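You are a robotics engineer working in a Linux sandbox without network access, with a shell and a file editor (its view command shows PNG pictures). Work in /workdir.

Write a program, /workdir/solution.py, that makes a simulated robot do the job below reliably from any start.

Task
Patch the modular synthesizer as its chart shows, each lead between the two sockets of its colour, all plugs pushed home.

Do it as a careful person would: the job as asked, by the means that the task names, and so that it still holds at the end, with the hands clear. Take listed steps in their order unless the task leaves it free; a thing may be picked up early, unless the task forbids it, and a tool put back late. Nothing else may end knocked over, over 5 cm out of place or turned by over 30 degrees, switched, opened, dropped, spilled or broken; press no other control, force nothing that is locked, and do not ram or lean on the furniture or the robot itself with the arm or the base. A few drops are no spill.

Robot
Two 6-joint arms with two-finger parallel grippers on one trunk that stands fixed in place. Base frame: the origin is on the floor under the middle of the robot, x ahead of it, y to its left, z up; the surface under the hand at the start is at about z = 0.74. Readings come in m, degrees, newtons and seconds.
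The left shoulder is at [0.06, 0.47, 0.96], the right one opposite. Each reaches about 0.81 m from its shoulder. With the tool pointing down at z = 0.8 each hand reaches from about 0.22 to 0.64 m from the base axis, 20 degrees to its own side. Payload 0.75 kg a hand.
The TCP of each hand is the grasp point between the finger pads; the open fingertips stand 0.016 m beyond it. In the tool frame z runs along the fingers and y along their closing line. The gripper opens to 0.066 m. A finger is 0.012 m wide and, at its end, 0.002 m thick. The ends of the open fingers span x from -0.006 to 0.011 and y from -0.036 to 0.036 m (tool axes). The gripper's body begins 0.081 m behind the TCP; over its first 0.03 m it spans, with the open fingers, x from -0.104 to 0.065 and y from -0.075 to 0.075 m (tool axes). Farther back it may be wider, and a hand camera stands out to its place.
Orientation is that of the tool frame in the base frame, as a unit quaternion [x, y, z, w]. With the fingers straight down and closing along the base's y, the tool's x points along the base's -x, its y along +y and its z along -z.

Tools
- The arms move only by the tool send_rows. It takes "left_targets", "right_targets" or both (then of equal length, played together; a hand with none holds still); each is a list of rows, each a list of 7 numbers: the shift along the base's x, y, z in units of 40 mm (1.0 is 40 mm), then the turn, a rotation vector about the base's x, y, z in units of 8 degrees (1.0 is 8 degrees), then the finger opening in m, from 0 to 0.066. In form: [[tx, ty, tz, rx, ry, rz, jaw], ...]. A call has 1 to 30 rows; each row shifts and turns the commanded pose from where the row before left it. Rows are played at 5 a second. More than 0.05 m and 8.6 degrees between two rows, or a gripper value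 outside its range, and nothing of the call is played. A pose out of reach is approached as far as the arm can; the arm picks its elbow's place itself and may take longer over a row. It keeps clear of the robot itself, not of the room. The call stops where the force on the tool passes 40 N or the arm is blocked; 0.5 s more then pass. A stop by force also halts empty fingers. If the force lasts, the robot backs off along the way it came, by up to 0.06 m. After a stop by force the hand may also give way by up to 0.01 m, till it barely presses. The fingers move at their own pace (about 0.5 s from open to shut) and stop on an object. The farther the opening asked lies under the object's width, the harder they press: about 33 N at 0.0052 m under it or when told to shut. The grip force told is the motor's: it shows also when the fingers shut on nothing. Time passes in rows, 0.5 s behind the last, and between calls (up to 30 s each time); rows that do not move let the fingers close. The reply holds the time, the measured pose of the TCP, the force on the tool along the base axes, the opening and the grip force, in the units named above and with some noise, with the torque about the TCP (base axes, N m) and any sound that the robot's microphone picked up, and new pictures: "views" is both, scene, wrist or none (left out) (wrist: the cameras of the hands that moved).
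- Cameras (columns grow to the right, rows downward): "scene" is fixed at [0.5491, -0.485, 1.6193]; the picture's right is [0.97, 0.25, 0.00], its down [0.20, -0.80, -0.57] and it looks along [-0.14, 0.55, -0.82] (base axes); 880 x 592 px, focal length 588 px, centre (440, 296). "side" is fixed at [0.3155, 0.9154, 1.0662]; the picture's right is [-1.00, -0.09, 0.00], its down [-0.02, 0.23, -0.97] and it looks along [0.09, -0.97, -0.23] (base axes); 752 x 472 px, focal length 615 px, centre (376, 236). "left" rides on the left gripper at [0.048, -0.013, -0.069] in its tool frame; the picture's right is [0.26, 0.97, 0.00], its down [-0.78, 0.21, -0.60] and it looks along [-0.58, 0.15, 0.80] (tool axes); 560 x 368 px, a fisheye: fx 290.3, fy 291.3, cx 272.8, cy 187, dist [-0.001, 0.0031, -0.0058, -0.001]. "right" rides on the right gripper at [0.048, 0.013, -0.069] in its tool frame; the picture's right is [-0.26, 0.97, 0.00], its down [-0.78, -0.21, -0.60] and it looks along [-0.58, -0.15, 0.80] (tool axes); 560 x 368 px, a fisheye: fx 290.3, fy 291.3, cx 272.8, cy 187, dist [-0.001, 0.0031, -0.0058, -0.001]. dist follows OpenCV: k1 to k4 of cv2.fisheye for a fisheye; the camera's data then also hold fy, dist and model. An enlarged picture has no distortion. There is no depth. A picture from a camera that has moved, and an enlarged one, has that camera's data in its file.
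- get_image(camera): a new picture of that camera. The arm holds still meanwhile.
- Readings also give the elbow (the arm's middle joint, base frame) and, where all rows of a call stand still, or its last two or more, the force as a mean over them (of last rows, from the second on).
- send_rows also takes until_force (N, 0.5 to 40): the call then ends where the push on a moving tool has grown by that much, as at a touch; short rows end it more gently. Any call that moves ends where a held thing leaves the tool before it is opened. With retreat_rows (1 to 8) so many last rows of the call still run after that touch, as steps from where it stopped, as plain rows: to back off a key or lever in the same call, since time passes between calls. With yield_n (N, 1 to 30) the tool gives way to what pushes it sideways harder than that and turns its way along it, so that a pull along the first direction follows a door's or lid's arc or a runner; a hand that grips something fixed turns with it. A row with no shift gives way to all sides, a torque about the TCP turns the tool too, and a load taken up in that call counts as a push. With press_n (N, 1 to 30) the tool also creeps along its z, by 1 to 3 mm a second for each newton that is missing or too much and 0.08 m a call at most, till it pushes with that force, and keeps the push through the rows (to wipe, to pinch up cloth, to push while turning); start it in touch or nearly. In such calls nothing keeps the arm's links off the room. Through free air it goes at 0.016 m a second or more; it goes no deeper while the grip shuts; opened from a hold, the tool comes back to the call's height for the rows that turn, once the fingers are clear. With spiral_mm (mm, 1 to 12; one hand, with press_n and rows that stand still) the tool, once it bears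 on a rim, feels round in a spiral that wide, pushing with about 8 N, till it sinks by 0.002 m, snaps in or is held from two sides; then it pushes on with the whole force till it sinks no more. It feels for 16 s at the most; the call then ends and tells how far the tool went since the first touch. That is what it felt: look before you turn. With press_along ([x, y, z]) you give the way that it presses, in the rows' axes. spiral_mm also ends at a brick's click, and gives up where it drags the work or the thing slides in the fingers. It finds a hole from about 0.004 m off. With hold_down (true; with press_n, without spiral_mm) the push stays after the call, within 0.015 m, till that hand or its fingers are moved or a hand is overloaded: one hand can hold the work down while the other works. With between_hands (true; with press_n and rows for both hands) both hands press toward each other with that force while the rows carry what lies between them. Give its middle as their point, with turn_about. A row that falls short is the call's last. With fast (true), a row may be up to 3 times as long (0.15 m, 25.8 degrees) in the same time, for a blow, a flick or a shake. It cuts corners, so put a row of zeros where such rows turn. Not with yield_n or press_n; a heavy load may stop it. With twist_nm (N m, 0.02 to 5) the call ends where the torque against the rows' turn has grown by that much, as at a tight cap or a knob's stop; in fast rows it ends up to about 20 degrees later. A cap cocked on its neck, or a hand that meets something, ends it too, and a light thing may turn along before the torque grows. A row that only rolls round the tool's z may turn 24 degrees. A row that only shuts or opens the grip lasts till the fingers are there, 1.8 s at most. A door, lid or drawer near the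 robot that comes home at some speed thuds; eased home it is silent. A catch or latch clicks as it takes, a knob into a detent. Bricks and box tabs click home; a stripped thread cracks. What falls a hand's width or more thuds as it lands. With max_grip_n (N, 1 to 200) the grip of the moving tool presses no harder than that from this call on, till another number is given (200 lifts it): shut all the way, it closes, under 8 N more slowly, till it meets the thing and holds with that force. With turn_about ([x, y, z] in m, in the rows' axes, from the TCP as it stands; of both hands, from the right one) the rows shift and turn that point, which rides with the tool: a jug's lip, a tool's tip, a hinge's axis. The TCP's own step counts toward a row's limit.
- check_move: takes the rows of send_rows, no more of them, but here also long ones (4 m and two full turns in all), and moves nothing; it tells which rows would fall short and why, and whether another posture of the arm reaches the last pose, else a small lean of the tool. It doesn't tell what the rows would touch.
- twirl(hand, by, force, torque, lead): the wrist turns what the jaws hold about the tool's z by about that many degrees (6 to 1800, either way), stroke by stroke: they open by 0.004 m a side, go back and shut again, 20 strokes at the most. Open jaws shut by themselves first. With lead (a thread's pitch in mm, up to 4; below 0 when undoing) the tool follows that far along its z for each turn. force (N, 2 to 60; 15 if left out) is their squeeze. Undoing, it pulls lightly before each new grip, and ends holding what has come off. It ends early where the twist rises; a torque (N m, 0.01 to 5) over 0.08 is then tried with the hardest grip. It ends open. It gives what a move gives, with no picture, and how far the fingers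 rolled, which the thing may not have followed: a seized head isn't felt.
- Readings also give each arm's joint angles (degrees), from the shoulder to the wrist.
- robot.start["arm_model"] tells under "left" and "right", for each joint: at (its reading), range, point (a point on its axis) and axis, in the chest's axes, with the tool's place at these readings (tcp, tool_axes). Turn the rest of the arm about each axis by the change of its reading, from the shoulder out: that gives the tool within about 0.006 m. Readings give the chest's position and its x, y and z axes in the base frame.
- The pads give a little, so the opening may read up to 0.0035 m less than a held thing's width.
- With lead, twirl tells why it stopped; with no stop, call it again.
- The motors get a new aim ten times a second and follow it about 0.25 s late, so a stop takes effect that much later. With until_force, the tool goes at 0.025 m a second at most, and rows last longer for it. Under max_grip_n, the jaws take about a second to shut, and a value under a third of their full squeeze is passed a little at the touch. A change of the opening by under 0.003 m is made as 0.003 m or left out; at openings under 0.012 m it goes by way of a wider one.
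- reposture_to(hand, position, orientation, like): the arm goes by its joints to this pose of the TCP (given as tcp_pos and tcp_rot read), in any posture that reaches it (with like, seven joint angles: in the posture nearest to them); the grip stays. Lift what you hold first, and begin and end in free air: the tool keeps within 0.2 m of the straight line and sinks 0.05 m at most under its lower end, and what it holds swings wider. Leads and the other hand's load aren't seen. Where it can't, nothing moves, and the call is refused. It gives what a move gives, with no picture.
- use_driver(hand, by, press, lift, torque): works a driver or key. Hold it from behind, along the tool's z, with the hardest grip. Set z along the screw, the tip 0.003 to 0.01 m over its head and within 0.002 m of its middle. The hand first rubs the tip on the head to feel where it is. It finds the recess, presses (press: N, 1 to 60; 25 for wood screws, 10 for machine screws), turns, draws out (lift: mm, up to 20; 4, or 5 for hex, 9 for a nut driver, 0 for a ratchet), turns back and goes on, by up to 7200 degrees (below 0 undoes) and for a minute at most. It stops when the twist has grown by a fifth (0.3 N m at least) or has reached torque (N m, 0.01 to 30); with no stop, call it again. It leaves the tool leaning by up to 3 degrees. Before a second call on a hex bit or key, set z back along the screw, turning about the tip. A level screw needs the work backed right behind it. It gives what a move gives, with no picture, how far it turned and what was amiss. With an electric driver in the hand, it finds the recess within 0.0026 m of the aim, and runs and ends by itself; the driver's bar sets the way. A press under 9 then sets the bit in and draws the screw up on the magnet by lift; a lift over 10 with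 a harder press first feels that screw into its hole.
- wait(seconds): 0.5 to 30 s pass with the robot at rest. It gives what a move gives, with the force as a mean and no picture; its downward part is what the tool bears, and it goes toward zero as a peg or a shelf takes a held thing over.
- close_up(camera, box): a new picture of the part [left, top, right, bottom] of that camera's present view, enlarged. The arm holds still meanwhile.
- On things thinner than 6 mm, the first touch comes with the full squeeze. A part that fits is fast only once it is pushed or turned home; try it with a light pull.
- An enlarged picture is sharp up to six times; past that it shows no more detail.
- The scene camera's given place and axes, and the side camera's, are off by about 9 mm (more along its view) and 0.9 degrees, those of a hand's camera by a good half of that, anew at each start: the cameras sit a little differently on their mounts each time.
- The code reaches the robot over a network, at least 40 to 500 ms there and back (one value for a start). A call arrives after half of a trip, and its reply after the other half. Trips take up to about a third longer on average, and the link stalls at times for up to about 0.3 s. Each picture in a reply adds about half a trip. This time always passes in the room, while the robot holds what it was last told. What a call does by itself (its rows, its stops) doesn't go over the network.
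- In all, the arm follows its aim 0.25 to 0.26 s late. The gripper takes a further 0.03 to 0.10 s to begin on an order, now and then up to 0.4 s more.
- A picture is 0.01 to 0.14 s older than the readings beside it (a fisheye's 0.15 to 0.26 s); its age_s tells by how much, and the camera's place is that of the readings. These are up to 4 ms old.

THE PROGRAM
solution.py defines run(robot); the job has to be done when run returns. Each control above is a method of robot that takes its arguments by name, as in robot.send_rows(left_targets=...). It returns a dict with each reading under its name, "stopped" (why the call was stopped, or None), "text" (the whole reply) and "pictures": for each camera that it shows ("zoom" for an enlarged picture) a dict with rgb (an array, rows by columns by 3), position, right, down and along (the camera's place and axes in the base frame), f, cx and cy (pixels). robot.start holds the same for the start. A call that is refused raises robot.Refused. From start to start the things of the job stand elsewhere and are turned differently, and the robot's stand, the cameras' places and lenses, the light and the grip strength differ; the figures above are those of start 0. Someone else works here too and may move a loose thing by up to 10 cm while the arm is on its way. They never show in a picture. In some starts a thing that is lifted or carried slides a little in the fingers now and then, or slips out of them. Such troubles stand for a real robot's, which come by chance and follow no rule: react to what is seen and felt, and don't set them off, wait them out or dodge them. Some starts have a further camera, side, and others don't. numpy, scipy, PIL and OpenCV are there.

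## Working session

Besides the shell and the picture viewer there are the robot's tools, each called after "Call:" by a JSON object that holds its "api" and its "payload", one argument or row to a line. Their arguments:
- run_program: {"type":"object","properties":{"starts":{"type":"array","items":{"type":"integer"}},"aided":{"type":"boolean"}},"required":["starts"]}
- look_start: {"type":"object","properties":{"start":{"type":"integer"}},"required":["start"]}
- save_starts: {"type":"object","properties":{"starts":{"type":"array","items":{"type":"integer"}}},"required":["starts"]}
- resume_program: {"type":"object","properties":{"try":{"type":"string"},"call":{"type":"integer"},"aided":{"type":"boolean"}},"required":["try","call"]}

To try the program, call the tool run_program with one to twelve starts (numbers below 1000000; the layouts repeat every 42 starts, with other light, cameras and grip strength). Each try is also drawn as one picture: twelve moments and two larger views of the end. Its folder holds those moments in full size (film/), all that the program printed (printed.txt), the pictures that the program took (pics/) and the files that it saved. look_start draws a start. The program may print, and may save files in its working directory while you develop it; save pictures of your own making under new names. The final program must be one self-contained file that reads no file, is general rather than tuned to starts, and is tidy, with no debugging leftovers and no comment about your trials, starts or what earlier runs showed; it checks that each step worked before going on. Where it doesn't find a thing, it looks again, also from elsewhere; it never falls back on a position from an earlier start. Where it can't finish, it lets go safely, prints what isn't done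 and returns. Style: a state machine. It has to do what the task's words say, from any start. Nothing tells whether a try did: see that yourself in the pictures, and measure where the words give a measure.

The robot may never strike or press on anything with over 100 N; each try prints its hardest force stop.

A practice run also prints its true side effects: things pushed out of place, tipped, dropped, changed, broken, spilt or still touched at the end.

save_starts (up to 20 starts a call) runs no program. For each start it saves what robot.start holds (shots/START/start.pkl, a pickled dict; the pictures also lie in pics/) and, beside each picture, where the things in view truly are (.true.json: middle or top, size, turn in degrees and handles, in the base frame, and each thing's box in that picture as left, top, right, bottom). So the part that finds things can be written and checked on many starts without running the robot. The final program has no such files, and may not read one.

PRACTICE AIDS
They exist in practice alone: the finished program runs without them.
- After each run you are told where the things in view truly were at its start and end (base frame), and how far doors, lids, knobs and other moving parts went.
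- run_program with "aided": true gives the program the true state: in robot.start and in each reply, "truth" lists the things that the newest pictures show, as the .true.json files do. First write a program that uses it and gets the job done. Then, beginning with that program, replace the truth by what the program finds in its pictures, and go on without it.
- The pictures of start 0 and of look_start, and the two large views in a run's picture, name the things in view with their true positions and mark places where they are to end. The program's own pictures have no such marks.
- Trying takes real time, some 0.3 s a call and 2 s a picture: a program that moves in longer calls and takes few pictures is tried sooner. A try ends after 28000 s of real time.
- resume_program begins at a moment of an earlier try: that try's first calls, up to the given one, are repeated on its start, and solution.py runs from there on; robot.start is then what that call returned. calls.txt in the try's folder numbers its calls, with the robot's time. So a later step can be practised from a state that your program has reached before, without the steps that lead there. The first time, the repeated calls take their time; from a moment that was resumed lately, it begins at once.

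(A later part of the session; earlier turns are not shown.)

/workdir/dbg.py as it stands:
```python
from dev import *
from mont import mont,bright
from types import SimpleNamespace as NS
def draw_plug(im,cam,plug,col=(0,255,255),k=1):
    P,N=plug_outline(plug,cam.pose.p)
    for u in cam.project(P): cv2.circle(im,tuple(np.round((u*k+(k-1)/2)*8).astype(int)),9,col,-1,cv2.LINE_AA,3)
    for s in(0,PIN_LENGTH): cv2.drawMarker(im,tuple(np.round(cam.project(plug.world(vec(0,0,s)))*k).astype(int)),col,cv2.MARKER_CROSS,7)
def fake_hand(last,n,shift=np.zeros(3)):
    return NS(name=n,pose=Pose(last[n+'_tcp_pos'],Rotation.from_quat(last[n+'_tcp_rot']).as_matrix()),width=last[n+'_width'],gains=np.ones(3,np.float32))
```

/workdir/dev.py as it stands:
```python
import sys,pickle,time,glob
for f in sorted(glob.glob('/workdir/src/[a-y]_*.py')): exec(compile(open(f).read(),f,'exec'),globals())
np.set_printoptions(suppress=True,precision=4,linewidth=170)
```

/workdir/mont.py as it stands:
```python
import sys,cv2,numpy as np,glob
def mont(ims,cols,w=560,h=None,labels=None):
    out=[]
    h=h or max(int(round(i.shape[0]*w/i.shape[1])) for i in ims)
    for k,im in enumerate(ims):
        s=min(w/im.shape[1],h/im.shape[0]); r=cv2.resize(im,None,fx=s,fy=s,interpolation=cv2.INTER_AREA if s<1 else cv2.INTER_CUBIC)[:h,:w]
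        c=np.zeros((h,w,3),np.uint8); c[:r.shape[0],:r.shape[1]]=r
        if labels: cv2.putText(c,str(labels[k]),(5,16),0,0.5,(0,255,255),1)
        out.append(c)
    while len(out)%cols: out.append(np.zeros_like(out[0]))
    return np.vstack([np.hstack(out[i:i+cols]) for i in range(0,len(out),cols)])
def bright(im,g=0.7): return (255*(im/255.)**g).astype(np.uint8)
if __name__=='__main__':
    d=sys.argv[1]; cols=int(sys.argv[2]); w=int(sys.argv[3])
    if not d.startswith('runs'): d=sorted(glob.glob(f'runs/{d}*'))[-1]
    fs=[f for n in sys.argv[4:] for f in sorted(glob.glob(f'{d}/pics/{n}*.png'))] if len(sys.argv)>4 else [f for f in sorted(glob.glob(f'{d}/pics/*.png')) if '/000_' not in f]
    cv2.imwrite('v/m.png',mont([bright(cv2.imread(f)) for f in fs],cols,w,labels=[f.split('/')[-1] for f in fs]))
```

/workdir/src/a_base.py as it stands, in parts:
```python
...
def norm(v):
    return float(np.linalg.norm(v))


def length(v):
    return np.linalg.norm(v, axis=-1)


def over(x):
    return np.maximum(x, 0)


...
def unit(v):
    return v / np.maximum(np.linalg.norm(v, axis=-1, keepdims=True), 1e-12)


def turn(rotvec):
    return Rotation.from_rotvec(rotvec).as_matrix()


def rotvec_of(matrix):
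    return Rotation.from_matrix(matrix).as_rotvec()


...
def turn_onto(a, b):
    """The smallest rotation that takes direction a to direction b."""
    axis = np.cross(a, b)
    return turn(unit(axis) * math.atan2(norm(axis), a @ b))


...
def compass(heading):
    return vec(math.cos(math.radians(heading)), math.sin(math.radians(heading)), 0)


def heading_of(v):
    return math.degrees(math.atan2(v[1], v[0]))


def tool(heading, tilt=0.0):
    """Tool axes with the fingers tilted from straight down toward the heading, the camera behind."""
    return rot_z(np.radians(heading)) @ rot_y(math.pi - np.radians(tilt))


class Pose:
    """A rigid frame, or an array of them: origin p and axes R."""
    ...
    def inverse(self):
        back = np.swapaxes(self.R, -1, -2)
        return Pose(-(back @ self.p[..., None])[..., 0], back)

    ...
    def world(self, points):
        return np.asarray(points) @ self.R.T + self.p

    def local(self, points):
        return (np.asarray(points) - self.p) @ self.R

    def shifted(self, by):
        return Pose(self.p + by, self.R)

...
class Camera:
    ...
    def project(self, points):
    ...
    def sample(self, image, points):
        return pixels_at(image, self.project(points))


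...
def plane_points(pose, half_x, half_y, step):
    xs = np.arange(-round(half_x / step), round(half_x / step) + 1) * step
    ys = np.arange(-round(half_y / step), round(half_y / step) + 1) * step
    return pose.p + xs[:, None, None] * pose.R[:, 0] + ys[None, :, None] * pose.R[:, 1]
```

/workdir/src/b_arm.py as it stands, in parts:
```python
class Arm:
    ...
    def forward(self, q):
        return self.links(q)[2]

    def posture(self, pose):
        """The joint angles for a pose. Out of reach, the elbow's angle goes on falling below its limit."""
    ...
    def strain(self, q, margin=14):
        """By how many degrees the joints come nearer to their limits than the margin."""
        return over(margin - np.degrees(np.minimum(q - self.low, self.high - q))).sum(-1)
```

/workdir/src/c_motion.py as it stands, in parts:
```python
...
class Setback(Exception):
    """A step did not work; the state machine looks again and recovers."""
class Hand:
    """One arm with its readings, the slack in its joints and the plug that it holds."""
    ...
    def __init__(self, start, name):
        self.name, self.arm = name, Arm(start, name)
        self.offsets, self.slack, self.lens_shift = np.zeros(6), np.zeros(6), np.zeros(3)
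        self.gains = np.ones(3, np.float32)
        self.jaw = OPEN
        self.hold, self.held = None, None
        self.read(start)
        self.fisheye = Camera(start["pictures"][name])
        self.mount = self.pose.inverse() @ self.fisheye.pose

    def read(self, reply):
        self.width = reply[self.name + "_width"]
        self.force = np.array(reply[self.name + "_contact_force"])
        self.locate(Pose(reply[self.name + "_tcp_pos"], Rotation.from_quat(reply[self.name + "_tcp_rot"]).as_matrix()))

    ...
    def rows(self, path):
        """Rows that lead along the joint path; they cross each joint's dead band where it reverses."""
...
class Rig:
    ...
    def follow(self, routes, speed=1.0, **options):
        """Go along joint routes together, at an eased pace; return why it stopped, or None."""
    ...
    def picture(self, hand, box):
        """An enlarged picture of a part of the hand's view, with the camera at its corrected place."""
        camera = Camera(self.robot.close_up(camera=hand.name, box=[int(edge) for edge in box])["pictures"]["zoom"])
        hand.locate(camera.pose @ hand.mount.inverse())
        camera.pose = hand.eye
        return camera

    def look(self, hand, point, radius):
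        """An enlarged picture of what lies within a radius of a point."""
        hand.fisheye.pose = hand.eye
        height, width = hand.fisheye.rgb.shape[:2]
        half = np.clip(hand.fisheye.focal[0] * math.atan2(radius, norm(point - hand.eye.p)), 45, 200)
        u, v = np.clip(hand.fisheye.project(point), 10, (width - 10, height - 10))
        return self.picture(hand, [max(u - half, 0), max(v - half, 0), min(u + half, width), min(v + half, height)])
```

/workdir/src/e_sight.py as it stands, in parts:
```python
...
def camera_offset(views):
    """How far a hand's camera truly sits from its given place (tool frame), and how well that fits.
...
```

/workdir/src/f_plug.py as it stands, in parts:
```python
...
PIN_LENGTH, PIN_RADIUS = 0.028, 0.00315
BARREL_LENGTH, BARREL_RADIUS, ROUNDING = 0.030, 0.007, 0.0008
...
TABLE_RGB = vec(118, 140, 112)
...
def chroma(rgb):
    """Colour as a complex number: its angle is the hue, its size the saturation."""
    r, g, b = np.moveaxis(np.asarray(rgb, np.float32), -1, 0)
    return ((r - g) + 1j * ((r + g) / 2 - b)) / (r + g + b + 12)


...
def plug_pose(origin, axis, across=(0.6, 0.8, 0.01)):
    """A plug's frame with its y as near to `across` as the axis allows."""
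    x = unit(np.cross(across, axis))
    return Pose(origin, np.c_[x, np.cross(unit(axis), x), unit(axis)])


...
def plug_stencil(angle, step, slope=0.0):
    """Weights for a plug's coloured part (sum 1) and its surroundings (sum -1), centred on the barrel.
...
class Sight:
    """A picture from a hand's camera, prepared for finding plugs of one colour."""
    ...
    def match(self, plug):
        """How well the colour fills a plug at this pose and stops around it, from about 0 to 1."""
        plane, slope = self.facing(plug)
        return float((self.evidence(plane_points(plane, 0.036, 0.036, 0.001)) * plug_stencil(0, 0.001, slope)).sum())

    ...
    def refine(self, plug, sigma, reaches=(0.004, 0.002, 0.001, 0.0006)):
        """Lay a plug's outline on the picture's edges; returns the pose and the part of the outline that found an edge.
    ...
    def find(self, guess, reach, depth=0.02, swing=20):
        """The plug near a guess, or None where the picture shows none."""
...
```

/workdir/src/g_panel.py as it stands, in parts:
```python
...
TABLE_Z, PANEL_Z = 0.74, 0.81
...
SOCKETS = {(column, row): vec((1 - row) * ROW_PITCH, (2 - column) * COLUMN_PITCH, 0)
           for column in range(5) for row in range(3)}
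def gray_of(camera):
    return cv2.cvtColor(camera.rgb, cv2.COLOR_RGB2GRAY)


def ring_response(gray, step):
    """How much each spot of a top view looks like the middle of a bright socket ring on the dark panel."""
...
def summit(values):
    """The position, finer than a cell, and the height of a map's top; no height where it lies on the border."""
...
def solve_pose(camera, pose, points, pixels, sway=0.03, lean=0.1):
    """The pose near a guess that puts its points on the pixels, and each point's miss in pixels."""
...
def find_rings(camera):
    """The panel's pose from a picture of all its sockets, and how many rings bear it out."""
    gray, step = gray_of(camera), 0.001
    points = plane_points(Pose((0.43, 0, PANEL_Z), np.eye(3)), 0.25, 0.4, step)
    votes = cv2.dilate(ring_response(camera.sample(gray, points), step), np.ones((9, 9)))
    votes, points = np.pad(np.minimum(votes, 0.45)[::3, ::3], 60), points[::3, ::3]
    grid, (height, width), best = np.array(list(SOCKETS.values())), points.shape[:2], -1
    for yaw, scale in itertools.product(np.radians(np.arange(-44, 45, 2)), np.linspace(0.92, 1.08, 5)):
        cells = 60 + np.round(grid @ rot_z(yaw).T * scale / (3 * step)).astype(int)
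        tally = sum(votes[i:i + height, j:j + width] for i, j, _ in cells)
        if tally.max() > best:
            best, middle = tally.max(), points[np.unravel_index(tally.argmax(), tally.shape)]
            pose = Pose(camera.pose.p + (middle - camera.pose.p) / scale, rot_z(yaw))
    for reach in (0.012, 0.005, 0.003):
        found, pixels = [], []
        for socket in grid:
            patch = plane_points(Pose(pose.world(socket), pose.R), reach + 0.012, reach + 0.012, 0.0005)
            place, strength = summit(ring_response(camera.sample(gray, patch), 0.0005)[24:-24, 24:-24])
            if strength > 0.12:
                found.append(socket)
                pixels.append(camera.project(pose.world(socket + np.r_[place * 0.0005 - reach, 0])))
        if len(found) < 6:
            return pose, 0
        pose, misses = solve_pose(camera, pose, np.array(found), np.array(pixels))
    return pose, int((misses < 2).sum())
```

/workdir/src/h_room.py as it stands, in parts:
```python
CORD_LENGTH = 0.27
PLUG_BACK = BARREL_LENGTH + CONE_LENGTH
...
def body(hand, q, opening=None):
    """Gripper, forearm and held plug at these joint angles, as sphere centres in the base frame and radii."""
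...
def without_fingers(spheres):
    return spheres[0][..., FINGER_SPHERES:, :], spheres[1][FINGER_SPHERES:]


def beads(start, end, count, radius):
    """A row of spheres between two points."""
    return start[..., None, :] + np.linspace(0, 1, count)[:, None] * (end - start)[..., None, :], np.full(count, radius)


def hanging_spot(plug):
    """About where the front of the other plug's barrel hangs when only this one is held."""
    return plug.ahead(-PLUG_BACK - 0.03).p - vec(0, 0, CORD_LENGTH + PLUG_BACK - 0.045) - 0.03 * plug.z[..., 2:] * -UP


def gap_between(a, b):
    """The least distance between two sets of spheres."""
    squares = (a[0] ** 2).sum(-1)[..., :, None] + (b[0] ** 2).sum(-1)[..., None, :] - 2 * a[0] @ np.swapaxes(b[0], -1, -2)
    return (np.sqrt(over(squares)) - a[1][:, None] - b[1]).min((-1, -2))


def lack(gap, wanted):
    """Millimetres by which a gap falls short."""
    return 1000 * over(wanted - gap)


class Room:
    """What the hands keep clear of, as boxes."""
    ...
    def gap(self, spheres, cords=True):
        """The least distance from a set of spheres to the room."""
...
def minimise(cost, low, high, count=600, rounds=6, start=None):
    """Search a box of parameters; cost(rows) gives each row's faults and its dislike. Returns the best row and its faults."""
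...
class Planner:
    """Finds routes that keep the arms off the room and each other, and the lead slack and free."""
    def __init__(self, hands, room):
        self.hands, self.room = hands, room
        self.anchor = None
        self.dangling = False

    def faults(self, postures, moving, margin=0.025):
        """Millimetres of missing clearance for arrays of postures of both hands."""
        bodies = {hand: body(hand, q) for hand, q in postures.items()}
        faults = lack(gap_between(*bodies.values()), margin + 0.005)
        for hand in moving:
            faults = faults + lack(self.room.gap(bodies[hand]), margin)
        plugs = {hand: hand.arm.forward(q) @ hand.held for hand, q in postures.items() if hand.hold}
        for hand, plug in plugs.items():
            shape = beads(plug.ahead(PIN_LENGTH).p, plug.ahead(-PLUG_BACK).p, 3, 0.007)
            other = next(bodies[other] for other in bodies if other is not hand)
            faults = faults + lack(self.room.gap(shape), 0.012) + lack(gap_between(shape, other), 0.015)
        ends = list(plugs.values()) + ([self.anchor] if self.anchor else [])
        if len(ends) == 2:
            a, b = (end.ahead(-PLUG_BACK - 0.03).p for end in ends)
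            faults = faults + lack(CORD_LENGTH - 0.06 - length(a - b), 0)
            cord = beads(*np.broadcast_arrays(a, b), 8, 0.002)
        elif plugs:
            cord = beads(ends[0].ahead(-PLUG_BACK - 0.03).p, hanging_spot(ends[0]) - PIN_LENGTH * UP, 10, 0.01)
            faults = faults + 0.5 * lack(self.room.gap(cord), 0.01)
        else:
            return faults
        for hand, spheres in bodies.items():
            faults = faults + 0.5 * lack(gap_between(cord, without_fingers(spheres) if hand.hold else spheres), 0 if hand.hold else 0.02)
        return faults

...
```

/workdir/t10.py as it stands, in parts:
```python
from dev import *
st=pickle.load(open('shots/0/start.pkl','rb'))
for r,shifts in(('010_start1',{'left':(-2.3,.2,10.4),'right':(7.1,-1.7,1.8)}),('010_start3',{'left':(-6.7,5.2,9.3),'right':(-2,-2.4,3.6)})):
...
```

```bash
cd /workdir && python3 - <<'E'
s=open('src/g_panel.py').read()
a=s.index("    for reach in (0.012, 0.005, 0.003):")
s=s[:a]+'''    return fit_rings(camera, pose, grid, (0.012, 0.005, 0.003))


def fit_rings(camera, pose, sockets, reaches, least=6, lean=0.1):
    """The panel's pose near a guess, from the rings of these sockets, and how many of them bear it out."""
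    gray = gray_of(camera)
    for reach in reaches:
        found, pixels = [], []
        for socket in sockets:
            patch = plane_points(Pose(pose.world(socket), pose.R), reach + 0.012, reach + 0.012, 0.0005)
            place, strength = summit(ring_response(camera.sample(gray, patch), 0.0005)[24:-24, 24:-24])
            if strength > 0.12:
                found.append(socket)
                pixels.append(camera.project(pose.world(socket + np.r_[place * 0.0005 - reach, 0])))
        if len(found) < least:
            return pose, 0
        pose, misses = solve_pose(camera, pose, np.array(found), np.array(pixels), lean=lean)
    return pose, int((misses < 2).sum())


def solve_offsets(views, hands):
    """Find the joints' offsets that make all views of the level panel agree; returns the panel's pose.

    A view holds a hand, its joint readings and the panel's pose in its tool frame.
    """
    spread = np.tile((0.01, 0.015, 0.015, 0.04, 0.04, 0.04), len(hands))

    def panel_at(x):
        return Pose((x[0], x[1], PANEL_Z), rot_z(x[2]))

    def misses(x):
        panel, offsets, found = panel_at(x), x[3:].reshape(-1, 6), [x[3:] / spread]
        for hand, q, seen in views:
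            there = hand.arm.forward(q + offsets[hands.index(hand)]) @ seen
            found += [(there.p - panel.p) / 0.0015, rotvec_of(there.R @ panel.R.T) / 0.005]
        return np.concatenate(found)

    best = least_squares(misses, np.r_[0.43, np.zeros(2 + len(spread))], loss="soft_l1", f_scale=2).x
    for hand, offsets in zip(hands, best[3:].reshape(-1, 6)):
        hand.q, hand.offsets = hand.q + offsets - hand.offsets, offsets
        hand.pose = hand.arm.forward(hand.q)
    return panel_at(best)
'''
open('src/g_panel.py','w').write(s)
s=open('src/f_plug.py').read()
s+='''
    def lying(self, height):
        """All plugs that lie at about this height, best first."""
        step, found = 0.0015, []
        middle = self.eye + self.camera.pose.z * (height - self.eye[2]) / self.camera.pose.z[2]
        points = plane_points(Pose(middle, np.eye(3)), 0.3, 0.3, step)
        evidence, angles = self.evidence(points), np.radians(np.arange(0, 360, 15))
        merits = np.array([cv2.filter2D(evidence, -1, plug_stencil(angle, step)) for angle in angles])
        best = merits.max(0)
        tops = np.argwhere((best > 0.42) & (best == cv2.dilate(best, np.ones((9, 9)))))
        for i, j in sorted(tops, key=lambda top: -best[tuple(top)])[:8]:
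            axis = compass(math.degrees(angles[merits[:, i, j].argmax()]))
            rough = plug_pose(points[i, j] + BARREL_LENGTH / 2 * axis, axis, np.cross(UP, axis))
            plug, share = self.refine(rough, vec(0.004, 0.006, 0.006, 0.2, 0.06))
            merit = share * self.match(plug)
            if merit > 0.3 and all(norm(plug.p - other.p) > 0.012 for _, other in found):
                found.append((merit, plug))
        return [plug for _, plug in sorted(found, key=lambda entry: -entry[0])]
'''
open('src/f_plug.py','w').write(s)
E
cat > src/i_plans.py <<'E'
HOVER = 0.075


def pin_grip(lean, depth=0.009):
    """A plug held by its pin, in the tool frame; `lean` is the angle of its axis from the tool's z toward x."""
    return Pose(vec(FINGER_X, 0, FINGER_TIP - depth), rot_y(np.radians(lean))).ahead(-0.018)


def barrel_grip(lean):
    """A plug held by its barrel, the pin standing out beyond the fingers."""
    return Pose(vec(FINGER_X, 0, 0.005), rot_y(np.radians(lean))).ahead(0.02)


def effort(hand, q):
    """Dislike of a posture for its distance from the present one and from a relaxed wrist."""
    return length(q - hand.q) + 0.7 * length(q[..., 3:] - (0, 1.1, 0))


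def tool_axes(heading, tilt, roll):
    return tool(heading, tilt) @ rot_z(np.radians(roll))


def bearing(hand, point):
    return heading_of(point - hand.arm.shoulder)


def plan_pick(room, hand, plug):
    """The tool's pose for taking a lying plug by its pin, with the plan's faults and dislike."""
    heading = heading_of(plug.z)

    def goals(rows):
        way, lean, cant = np.where(rows[..., 0] < 0, -1, 1), rows[..., 1], rows[..., 2]
        frame = Pose(plug.p, tool(heading, 90) @ rot_z(np.radians(cant + 90 * (1 + way))))
        return frame @ pin_grip(way * (90 - lean), 0.006).inverse()

    def cost(rows):
        goal, faults = goals(rows), 0
        for back in (0.055, 0):
            q = hand.arm.posture(goal.ahead(-back))
            faults = faults + hand.arm.strain(q, 12) + lack(room.gap(without_fingers(body(hand, q, 0.024)), False), 0.012)
        return faults, 0.3 * effort(hand, q) + (rows[:, 2] / 8) ** 2 + ((rows[:, 1] - 5) / 15) ** 2

    best, faults, dislike = minimise(cost, (-1, -15, -25), (1, 30, 25), count=200)
    return goals(best), faults, dislike


def plan_handover(planner, giver, taker, lean):
    """Poses of both tools at which the taker can grip the barrel of the plug that the giver holds by its pin."""
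    grip, room, anchor = barrel_grip(lean), planner.room, planner.anchor

    def goals(rows):
        frames = [Pose(rows[..., :3], tool_axes(rows[..., 3], rows[..., 4], rows[..., k])) for k in (5, 6)]
        return frames[0] @ giver.held.inverse(), frames[1] @ grip.inverse(), frames[1]

    def cost(rows):
        give, take, plug = goals(rows)
        q = {giver: giver.arm.posture(give), taker: taker.arm.posture(take)}
        giving, taking = body(giver, q[giver]), body(taker, q[taker], 0.028)
        faults = sum(hand.arm.strain(q[hand]) + hand.arm.strain(hand.arm.posture(pose.ahead(-0.055)), 8)
                     for hand, pose in ((giver, give), (taker, take)))
        faults += lack(room.gap(giving), 0.02) + lack(room.gap(taking), 0.02)
        faults += lack(gap_between(without_fingers(giving), taking), 0.02) + lack(gap_between(giving, without_fingers(taking)), 0.02)
        view = beads((take @ taker.mount).p, plug.ahead(-BARREL_LENGTH / 2).p, 6, 0.004)
        faults += lack(gap_between(view, giving), 0.006)
        dislike = effort(giver, q[giver]) + 0.5 * effort(taker, q[taker]) + 0.25 * lack(gap_between(giving, taking), 0.006)
        droop = plug.R[:, 2, 0]
        if anchor:
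            reach = anchor.ahead(-PLUG_BACK - 0.03).p - plug.ahead(-PLUG_BACK - 0.03).p
            faults += lack(0.17 - length(reach), 0) + 40 * over(0.6 + (unit(reach) * plug.R[..., 0]).sum(-1)) + 40 * over(-droop)
            dislike += 20 * over(0.13 - length(reach))
        else:
            spot = hanging_spot(plug)
            faults += 40 * over(0.3 - droop) + 0.5 * lack(room.gap(beads(spot - PIN_LENGTH * UP, spot + 0.2 * UP, 5, 0.02)), 0.02)
            dislike += 0.03 * lack(spot[:, 2], 0.87)
        return faults, dislike

    low, high = ((anchor.p - (0.2, 0.2, -0.08), anchor.p + (0.1, 0.2, 0.22)) if anchor else ((0.22, -0.3, 1.08), (0.5, 0.3, 1.25)))
    best, faults, _ = minimise(cost, (*low, -200, 0, -200, -200), (*high, 200, 110, 200, 200), count=1000, rounds=8)
    return *goals(best)[:2], faults


def plan_catch(planner, holder, catcher):
    """Where the holder lets the loose plug hang, and the catcher's pose at that plug's pin."""
    room = planner.room

    def goals(rows):
        hold = Pose(holder.pose.p + rows[..., :3], turn(rows[..., 3:6]) @ holder.pose.R)
        hanging = Pose(hanging_spot(hold @ holder.held), tool(rows[..., 6], 0))
        return hold, hanging @ pin_grip(rows[..., 7]).inverse(), hanging

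    def cost(rows):
        hold, catch, hanging = goals(rows)
        q = holder.arm.posture(hold)
        holding = body(holder, q)
        faults = holder.arm.strain(q, 12) + lack(room.gap(holding), 0.03)
        faults += lack(room.gap(beads(hanging.ahead(PIN_LENGTH).p, hanging.ahead(-0.2).p, 5, 0.02)), 0.03)
        if holder.hold == "barrel":
            faults += 40 * over(0.15 - (hold @ holder.held).R[:, 2, 0])
        for back in (0.1, -0.025, 0):
            q_catch = catcher.arm.posture(catch.ahead(-back))
            catching = body(catcher, q_catch, 0.03)
            faults += catcher.arm.strain(q_catch) + lack(room.gap(catching), 0.03) + lack(gap_between(holding, catching), 0.03)
        return faults, 3 * length(q - holder.q) + 0.7 * effort(catcher, q_catch) + ((rows[:, 7] - 72) / 15) ** 2

    toward = bearing(catcher, holder.pose.p)
    span = vec(0.3, 0.45, 0.35, 1, 1, 1)
    for part in (0, 1):
        best, faults, _ = minimise(cost, (*-span * part, toward - 100, 58), (*span * part, toward + 100, 90), rounds=3 + 5 * part)
        if faults < 3:
            break
    return *goals(best), faults


def over_socket(room, socket, heading, height):
    """A plug upright over a socket, the front of its barrel at that height."""
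    return Pose(room.panel.world(SOCKETS[socket]) + height * UP, tool(heading, 0))


def insertion_faults(room, hand, held, socket, heading):
    """Faults of putting a plug into a socket with the tool at that heading, and the posture when it is home."""
    faults = 0
    for height in (HOVER, 0):
        q = hand.arm.posture(over_socket(room, socket, heading, height) @ held.inverse())
        faults = faults + hand.arm.strain(q, 12)
    return faults + lack(room.gap(without_fingers(body(hand, q, 0.014)), False), 0.006), q


def plan_insertion(planner, hand, helper, socket):
    """The heading for the inserting tool and, where the helper holds the lead's other plug, its place meanwhile."""
    room, spot = planner.room, planner.room.panel.world(SOCKETS[socket])

    def waiting(rows):
        return Pose(spot + rows[..., 1:4], tool_axes(rows[..., 4], rows[..., 5], rows[..., 6]))

    def cost(rows):
        faults, q = insertion_faults(room, hand, hand.held, socket, rows[:, 0])
        dislike = 0.5 * length(q[:, 3:] - (0, 1.1, 0))
        far_end = planner.anchor
        if helper.hold:
            wait = waiting(rows)
            q_wait, far_end = helper.arm.posture(wait), wait @ helper.held
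            faults = faults + helper.arm.strain(q_wait)
            for height in (HOVER, 0):
                q = hand.arm.posture(over_socket(room, socket, rows[:, 0], height) @ hand.held.inverse())
                faults = faults + planner.faults({hand: q, helper: q_wait}, [helper], margin=0.03, plugs_clear=[helper])
            dislike = dislike + 0.7 * effort(helper, q_wait)
        toward = unit((far_end.ahead(-PLUG_BACK).p - spot)[..., :2])
        behind = -(toward[..., 0] * np.cos(np.radians(rows[:, 0])) + toward[..., 1] * np.sin(np.radians(rows[:, 0])))
        return faults, dislike + 6 * over(behind + 0.3)

    ahead, aside = bearing(hand, spot), bearing(helper, spot)
    best, faults, _ = minimise(cost, (ahead - 110, -0.27, -0.27, 0.06, aside - 80, -10, -70),
                               (ahead + 110, 0.15, 0.27, 0.26, aside + 80, 85, 70), rounds=7)
    return best[0], waiting(best), faults
E
python3 - <<'E'
s=open('/workdir/src/h_room.py').read()
s=s.replace("def faults(self, postures, moving, margin=0.025):","def faults(self, postures, moving, margin=0.025, plugs_clear=None):")
s=s.replace("""            faults = faults + lack(self.room.gap(shape), 0.012) + lack(gap_between(shape, other), 0.015)
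""","""            faults = faults + lack(gap_between(shape, other), 0.015)
            if hand in (plugs_clear or moving):
                faults = faults + lack(self.room.gap(shape), 0.012)
""")
s=s.replace("        self.dangling = False\n","")
s=s.replace("return plug.ahead(-PLUG_BACK - 0.03).p - vec(0, 0, CORD_LENGTH + PLUG_BACK - 0.045) - 0.03 * plug.z[..., 2:] * -UP",
 "return plug.ahead(-PLUG_BACK - 0.02).p - (CORD_LENGTH + PLUG_BACK - 0.025 + 0.02 * plug.z[..., 2:]) * UP")
open('/workdir/src/h_room.py','w').write(s)
E
cat > src/j_job.py <<'E'
class Job:
    def __init__(self, robot):
        self.rig = Rig(robot)
        self.hands = list(self.rig.hands.values())
        self.room = Room()
        self.planner = Planner(self.hands, self.room)
        self.colour = None

    def other(self, hand):
        return self.rig.hands[OTHER[hand.name]]

    def travel(self, goals, speed=1.0):
        """Bring one or both tools to their poses by a clear route."""
        routes, faults = self.planner.routes({hand: hand.arm.posture(pose) for hand, pose in goals.items()})
        if faults > 15:
            raise Setback(f"no clear route {faults}")
        if self.rig.follow(routes, speed):
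            raise Setback("a hand was stopped on its way")

    def rest_pose(self, hand):
        return Pose((0.33, 0.33 * SIDE[hand.name], 1.02), tool(0, 5))

    def calibrate_cameras(self):
        self.travel({hand: self.rest_pose(hand) for hand in self.hands})
        for hand in self.hands:
            views = []
            for opening in (OPEN, 0.03):
                self.rig.grip(hand, opening)
                self.rig.wait(0.5)
                views.append((self.rig.picture(hand, (110, 40, 450, 340)), hand.pose, hand.width))
            hand.lens_shift, merit = camera_offset(views)
            hand.gains = white_balance(views[0][0].rgb)
            self.rig.grip(hand, OPEN)

    def view_pose(self, hand, target, distance, turned=0, tilt=10, roll=0):
        """A reachable pose, tilted further if need be, from which the hand's camera sees the target beyond its fingertips."""
        for tilt in range(tilt, 60, 5):
            axes = tool_axes(bearing(hand, target) + turned, tilt, roll)
            pose = Pose(target - axes @ (distance * unit(vec(-0.2, 0, 1)) + hand.mount.p), axes)
            if hand.arm.strain(hand.arm.posture(pose), 10) == 0:
                return pose
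        return None

    def survey(self):
        target, views = vec(0.43, -0.04, PANEL_Z), []
        for hand in self.hands[::-1]:
            for turned, tilt, roll in ((0, 15, 0), (-45, 20, 20), (45, 20, -20), (0, 40, 0)):
                pose = self.view_pose(hand, target, 0.25, turned, tilt, roll)
                if pose:
                    self.travel({hand: pose})
                    panel, count = find_rings(self.rig.picture(hand, (60, 0, 500, 260)))
                    if count >= 9 and not views:
                        target = panel.p
                    if count >= 14:
                        views.append((hand, hand.q - hand.offsets, hand.pose.inverse() @ panel))
                        self.room.panel = solve_offsets(views, self.hands)
                        target = self.room.panel.p
            self.travel({hand: self.rest_pose(hand)})
        print("survey", [view[0].name for view in views], self.room.panel.p, [np.degrees(h.offsets).round(1) for h in self.hands])

    def sight(self, hand, point, radius):
        return Sight(self.rig.look(hand, point, radius), hand, self.colour)

    def see(self, hand, guess, reach, depth=0.02, swing=20):
        plug = self.sight(hand, guess.ahead(-BARREL_LENGTH / 2).p, reach + 0.035).find(guess, reach, depth, swing)
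        if plug is None:
            raise Setback(f"the {self.colour} plug is not where it was expected")
        return plug

    def take(self, hand, plug, goal, hold, stops, reach):
        """Close in on a plug, look by look, and grip it as the goal pose would."""
        grip = goal.inverse() @ plug
        for back in (*stops, 0, 0, 0):
            self.rig.go(hand, goal.ahead(-back))
            plug = self.see(hand, plug, reach, max(reach, 0.012))
            axes = turn_onto(goal.R @ grip.z, plug.z) @ goal.R
            goal, reach = Pose(plug.p - axes @ grip.p, axes), max(reach / 2, 0.01)
            print("  take", back, (goal.local(hand.pose.p) * 1e3).round(1), round(hand.pose.gap(goal)[1], 1))
            if back == 0 and np.all(np.abs(goal.local(hand.pose.p)) < (0.002, 0.003, 0.002)):
                break
        seen = hand.pose.inverse() @ plug
        self.rig.grip(hand, 0, rows=2)
        low, high = (0.003, 0.0075) if hold == "pin" else (0.0105, 0.0145)
        print("  width", hand.width)
        if not low < hand.width < high:
            raise Setback(f"the {hand.name} hand missed the {hold}")
        hand.hold, hand.held = hold, plug_pose(seen.p * (1, 0, 1), seen.z * (1, 0, 1), (0, 1, 0))

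    def inspect(self, hand, sight=None):
        """Measure how the held plug sits in the fingers."""
        sight = sight or self.sight(hand, hand.plug.ahead(-0.01).p, 0.04)
        plug, share = sight.refine(hand.plug, vec(0.002, 0.0007, 0.003, 0.03, 0.08))
        held = hand.pose.inverse() @ plug
        print("  held", hand.name, (held.p * 1e3).round(1), np.degrees(np.arctan2(held.z[:2], held.z[2])).round(1), round(share, 2), round(sight.match(plug), 2))
        hand.held = plug_pose(held.p, held.z, (0, 1, 0))

    def let_go(self, hand, back=0.055):
        self.rig.grip(hand, 0.026)
        hand.hold = None
        self.rig.go(hand, hand.pose.ahead(-back))

    def pick(self, hand):
        side = SIDE[hand.name]
        target = self.room.panel.world(vec(0.02, 0.26 * side, TABLE_Z - PANEL_Z))
        self.rig.grip(hand, OPEN)
        self.travel({hand: self.view_pose(hand, target, 0.28, -90 * side - bearing(hand, target), 0)})
        plugs = Sight(self.rig.picture(hand, (40, 0, 520, 300)), hand, self.colour).lying(TABLE_Z + BARREL_RADIUS)
        print("lying", [(plug.p.round(3), round(heading_of(plug.z))) for plug in plugs])
        plans = [(*plan_pick(self.room, hand, plug), plug) for plug in plugs[:2]]
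        goal, faults, dislike, plug = min(plans, key=lambda plan: plan[1] + plan[2])
        print("pick", round(faults, 1), round(dislike, 1), np.degrees(hand.arm.posture(goal)).round())
        hand.jaw = 0.024
        self.travel({hand: goal.ahead(-0.055)})
        self.take(hand, plug, goal, "pin", (0.055, 0.018), 0.016)
        self.rig.go(hand, hand.pose.shifted(0.06 * UP))
        self.inspect(hand)
        self.rig.go(hand, hand.pose.shifted(0.2 * UP))

    def hand_over(self, giver, taker, lean):
        give, take, faults = plan_handover(self.planner, giver, taker, lean)
        print("handover", round(faults, 1), (give @ giver.held).p.round(2), (give @ giver.held).z.round(2),
              np.degrees(giver.arm.posture(give)).round(), np.degrees(taker.arm.posture(take)).round())
        taker.jaw = 0.028
        self.travel({giver: give, taker: take.ahead(-0.055)}, 0.8)
        self.inspect(giver)
        self.peek("before handover")
        self.take(taker, giver.plug, take.shifted(giver.plug.p - (take @ barrel_grip(lean)).p), "barrel", (0.055, 0.02), 0.016)
        self.let_go(giver)
        self.inspect(taker)
        self.peek("after handover")

    def catch(self, holder, catcher):
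        hold, goal, plug, faults = plan_catch(self.planner, holder, catcher)
        print("catch", round(faults, 1), (hold.p - holder.pose.p).round(2), plug.p.round(3), np.degrees(catcher.arm.posture(goal)).round())
        catcher.jaw = 0.04
        self.travel({catcher: goal.ahead(-0.1)} | ({holder: hold} if hold.gap(holder.pose)[0] > 0.005 else {}), 0.8)
        self.rig.wait(2)
        seen = self.see(catcher, plug, 0.06, 0.05, 30)
        print("  hanging off by", ((seen.p - plug.p) * 1e3).round(), seen.z.round(2))
        spin = turn_onto(plug.z, seen.z)
        goal = Pose(seen.p + spin @ (goal.p - plug.p), spin @ goal.R)
        catcher.jaw = 0.03
        self.take(catcher, seen, goal, "pin", (0.04,), 0.025)
        self.inspect(catcher)
        self.peek("caught")

    def insert(self, hand, socket):
        helper = self.other(hand)
        heading, waiting, faults = plan_insertion(self.planner, hand, helper, socket)
        print("insert", round(faults, 1), round(heading), (waiting.p - self.room.panel.world(SOCKETS[socket])).round(2), np.degrees(helper.arm.posture(waiting)).round())
        goals = {hand: over_socket(self.room, socket, heading, HOVER) @ hand.held.inverse()}
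        if helper.hold:
            goals[helper] = waiting
        self.travel(goals, 0.8)
        self.peek("hover")
        spot = self.room.panel.world(SOCKETS[socket])
        for height in (0.045, 0.033, 0.033, 0.033):
            self.rig.go(hand, Pose(spot + height * UP, tool(heading, 0)) @ hand.held.inverse())
            sight = self.sight(hand, hand.plug.p, 0.05)
            self.inspect(hand, sight)
            panel, count = fit_rings(sight.camera, self.room.panel, [SOCKETS[socket]], (0.008, 0.003), 1, 0.003)
            spot = panel.world(SOCKETS[socket])
            miss = hand.plug.ahead(PIN_LENGTH).p - spot
            print("  aim", count, ((spot - self.room.panel.world(SOCKETS[socket])) * 1e3).round(1), (miss * 1e3).round(1), hand.plug.z.round(3))
            if height < 0.04 and norm(miss[:2]) < 0.0012:
                break
        for height in (0.022, 0.012, 0.002, -0.006, -0.014):
            stopped = self.rig.go(hand, Pose(spot + height * UP, tool(heading, 0)) @ hand.held.inverse(), speed=0.3)
            print("  down", height, ((hand.plug.p - spot) * 1e3).round(1), hand.force, stopped, self.rig.reply.get("sound"), hand.width)
            self.inspect(hand)
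        print(self.rig.reply["text"][-300:])
        self.rig.go(hand, hand.pose)
        self.rig.grip(hand, 0.026)
        self.sight(hand, hand.plug.p, 0.05)
        self.room.seated[socket] = self.colour
        self.planner.anchor = over_socket(self.room, socket, 0, 0) if helper.hold else None
        hand.hold = None
        self.rig.go(hand, hand.pose.ahead(-0.03).shifted(0.05 * UP))
        self.peek("inserted")
E
cat >> src/f_plug.py <<'E'


def white_balance(rgb):
    """Gains that give the green table top, which fills much of the picture, its known colour."""
    pixels = rgb[::4, ::4].reshape(-1, 3).astype(np.float32)
    table = pixels[(np.abs(chroma(pixels) - chroma(TABLE_RGB)) < 0.06) & (pixels[:, 1] > 70)]
    return (TABLE_RGB / np.median(table, axis=0) if len(table) > 500 else np.ones(3)).astype(np.float32)
E
cat > devlog.py <<'E'
"dev only: logs every plug fit with an overlay"
import dev, os, copy
from dbg import *
LOG=[]; N=[0]; T0=time.time()
def snapshot(s):
    h=s.hand; return dict(cam=copy.copy(s.camera),hand=NS(name=h.name,pose=h.pose,width=h.width,gains=h.gains,hold=h.hold))
_init=Sight.__init__
def init(s,camera,hand,colour):
    _init(s,camera,hand,colour); N[0]+=1; s.n=N[0]; s.depth=0; s.im=bright(camera.rgb[:,:,::-1]).copy(); s.colour=colour
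    os.makedirs('ov',exist_ok=True); s.rec=snapshot(s)|dict(colour=colour,calls=[],n=s.n); flush(s)
def flush(s):
    cv2.imwrite(f'ov/{s.n:03d}.jpg',s.im); pickle.dump(s.rec,open(f'ov/{s.n:03d}.pkl','wb'))
Sight.__init__=init
def wrap(name):
    f=getattr(Sight,name)
    def g(s,*a,**k):
        s.depth+=1
        try: r=f(s,*a,**k)
        finally: s.depth-=1
        if s.depth==0:
            s.rec['calls'].append((name,a,k,r))
            if a and isinstance(a[0],Pose): draw_plug(s.im,s.camera,a[0],(255,120,0))
            for p in (r if isinstance(r,list) else [r[0]] if isinstance(r,tuple) else [r]):
                if isinstance(p,Pose): draw_plug(s.im,s.camera,p)
            cv2.putText(s.im,f'{s.hand.name} {name}',(5,36),0,0.6,(0,255,255),1); flush(s)
        return r
    setattr(Sight,name,g)
for n in('find','refine','lying'): wrap(n)
def peek(s,tag,cams=('scene','side')):
    N[0]+=1; r=s.rig.robot; ims=[]
    for c,box in(('scene',[180,40,740,560]),('side',[130,0,620,440])):
        if c in r.start['pictures'] and c in cams: ims.append(bright(r.close_up(camera=c,box=box)['pictures']['zoom']['rgb'][:,:,::-1],0.6))
    for k,im in enumerate(ims):
        im=im.copy(); cv2.putText(im,tag,(5,36),0,0.6,(0,255,255),1); os.makedirs('pk',exist_ok=True); cv2.imwrite(f'pk/{N[0]:03d}{"ab"[k]}.jpg',im)
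Job.peek=peek
E
cat > ov.py <<'E'
import sys,glob,cv2
from mont import mont
# ov.py RUN ov|pk cols width [from to] 
d=sorted(glob.glob(f'runs/{sys.argv[1]}*'))[-1]; fs=sorted(glob.glob(f'{d}/{sys.argv[2]}/*.jpg'))
if len(sys.argv)>5:
    keep=set()
    for a in sys.argv[5:]:
        lo,_,hi=a.partition('-'); keep|=set(range(int(lo),int(hi or lo)+1))
    fs=[f for f in fs if int(f.split('/')[-1][:3]) in keep]
cv2.imwrite('v/m.png',mont([cv2.imread(f) for f in fs],int(sys.argv[3]),int(sys.argv[4]),labels=[f.split('/')[-1][:-4] for f in fs])); print(len(fs))
E
cat > solution.py <<'E'
import sys
sys.path.insert(0,'/workdir')
from devlog import *
def run(robot):
    j=Job(robot); L,R=j.hands
    j.calibrate_cameras(); j.survey()
    j.colour='purple'
    j.pick(L); j.hand_over(L,R,27); j.catch(R,L); j.insert(R,(2,0)); j.hand_over(L,R,27); j.travel({L:j.rest_pose(L)}); j.insert(R,(3,2))
    j.travel({R:j.rest_pose(R)}); j.peek('end')
E
cat > t9.py <<'E'
from dev import *
st=pickle.load(open('shots/0/start.pkl','rb'))
L,R=Hand(st,'left'),Hand(st,'right'); room=Room(); room.panel=Pose((.44,0.02,.81),np.eye(3)); P=Planner([L,R],room)
def put(h,pose): h.q=h.arm.posture(pose); h.pose=pose
def show(tag,f,t): print(tag,round(f,1),np.degrees(L.q).round(),np.degrees(R.q).round(),L.pose.p.round(2),R.pose.p.round(2),round(time.time()-t,2))
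def trav(goals):
    t=time.time(); r,f=P.routes({h:h.arm.posture(p) for h,p in goals.items()})
    for h,p in goals.items(): put(h,p)
    show('  route',f,t)
put(R,Pose((.33,-.33,1.02),tool(0,5)))
plug=plug_pose(vec(.45,.25,.747),vec(0,-1,0)); t=time.time(); g,f,d=plan_pick(room,L,plug); put(L,g); L.hold='pin'; L.width=.005; L.held=g.inverse()@plug; L.held=plug_pose(L.held.p,L.held.z,(0,1,0)); show('pick',f,t); print(L.held.p,L.held.z)
put(L,g.shifted(.26*UP)); t=time.time(); a,b,f=plan_handover(P,L,R,27); show('ho',f,t); trav({L:a,R:b.ahead(-.055)}); put(R,b); R.hold='barrel'; R.held=barrel_grip(27); R.width=.0125; L.hold=None; put(L,a.ahead(-.055)); print(R.plug.p,R.plug.z)
t=time.time(); a,b,h,f=plan_catch(P,R,L); show('catch',f,t); trav({R:a,L:b.ahead(-.1)}); put(L,b); L.hold='pin'; L.held=b.inverse()@h
t=time.time(); hd,w,f=plan_insertion(P,R,L,(2,0)); show('ins',f,t); trav({R:over_socket(room,(2,0),hd,HOVER)@R.held.inverse(),L:w}); R.hold=None; P.anchor=over_socket(room,(2,0),0,0); room.seated[2,0]=1
t=time.time(); a,b,f=plan_handover(P,L,R,27); show('ho2',f,t); trav({L:a,R:b.ahead(-.055)}); print(L.plug.p,L.plug.z)
E
python3 t9.py
```

```text
pick 0.0 [ 30.  38.  95.   4.  46. -63.] [ 29. -13. 112.  -2.  77.  29.] [0.45 0.23 0.76] [ 0.33 -0.33  1.02] 0.06
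[ 0.021  -0.      0.0089] [-0.9981 -0.      0.0611]
ho 0.0 [ 30.  19.  73.   3.  87. -60.] [ 29. -13. 112.  -2.  77.  29.] [0.45 0.23 1.02] [ 0.33 -0.33  1.02] 0.45
  route 0.0 [ 87.  24.  61. -36.  61. -93.] [ 44.  16.  54.  35. 116.  19.] [ 0.2  -0.11  1.1 ] [ 0.27 -0.12  1.17] 0.91
[ 0.22   -0.1099  1.1026] [-0.7535 -0.0751 -0.6532]
catch 0.0 [ 90.  19.  63. -37.  66. -92.] [ 48.  12.  70.  33. 105.  15.] [ 0.17 -0.08  1.13] [ 0.24 -0.11  1.12] 0.18
  route 0.0 [  43.   46.   75.   73.   74. -117.] [ 48.  12.  70.  33. 105.  15.] [ 0.32 -0.03  0.9 ] [ 0.24 -0.11  1.12] 0.95
ins 0.0 [  53.   54.   68.   78.   66. -116.] [ 48.  12.  70.  33. 105.  15.] [ 0.27 -0.1   0.86] [ 0.24 -0.11  1.12] 0.35
  route 0.0 [ 23.  44.  67.  56.  72. -85.] [49. 49. 46. -1. 58.  1.] [0.51 0.11 0.91] [0.49 0.02 0.91] 1.0
ho2 0.0 [ 23.  44.  67.  56.  72. -85.] [49. 49. 46. -1. 58.  1.] [0.51 0.11 0.91] [0.49 0.02 0.91] 0.48
  route 0.0 [ 38.  46.  61.  59.  66. -63.] [39. 27. 67. 24. 67.  9.] [ 0.43 -0.02  0.93] [ 0.45 -0.07  1.01] 0.0
[ 0.4359 -0.0306  0.9365] [-0.3965  0.2922 -0.8703]
```

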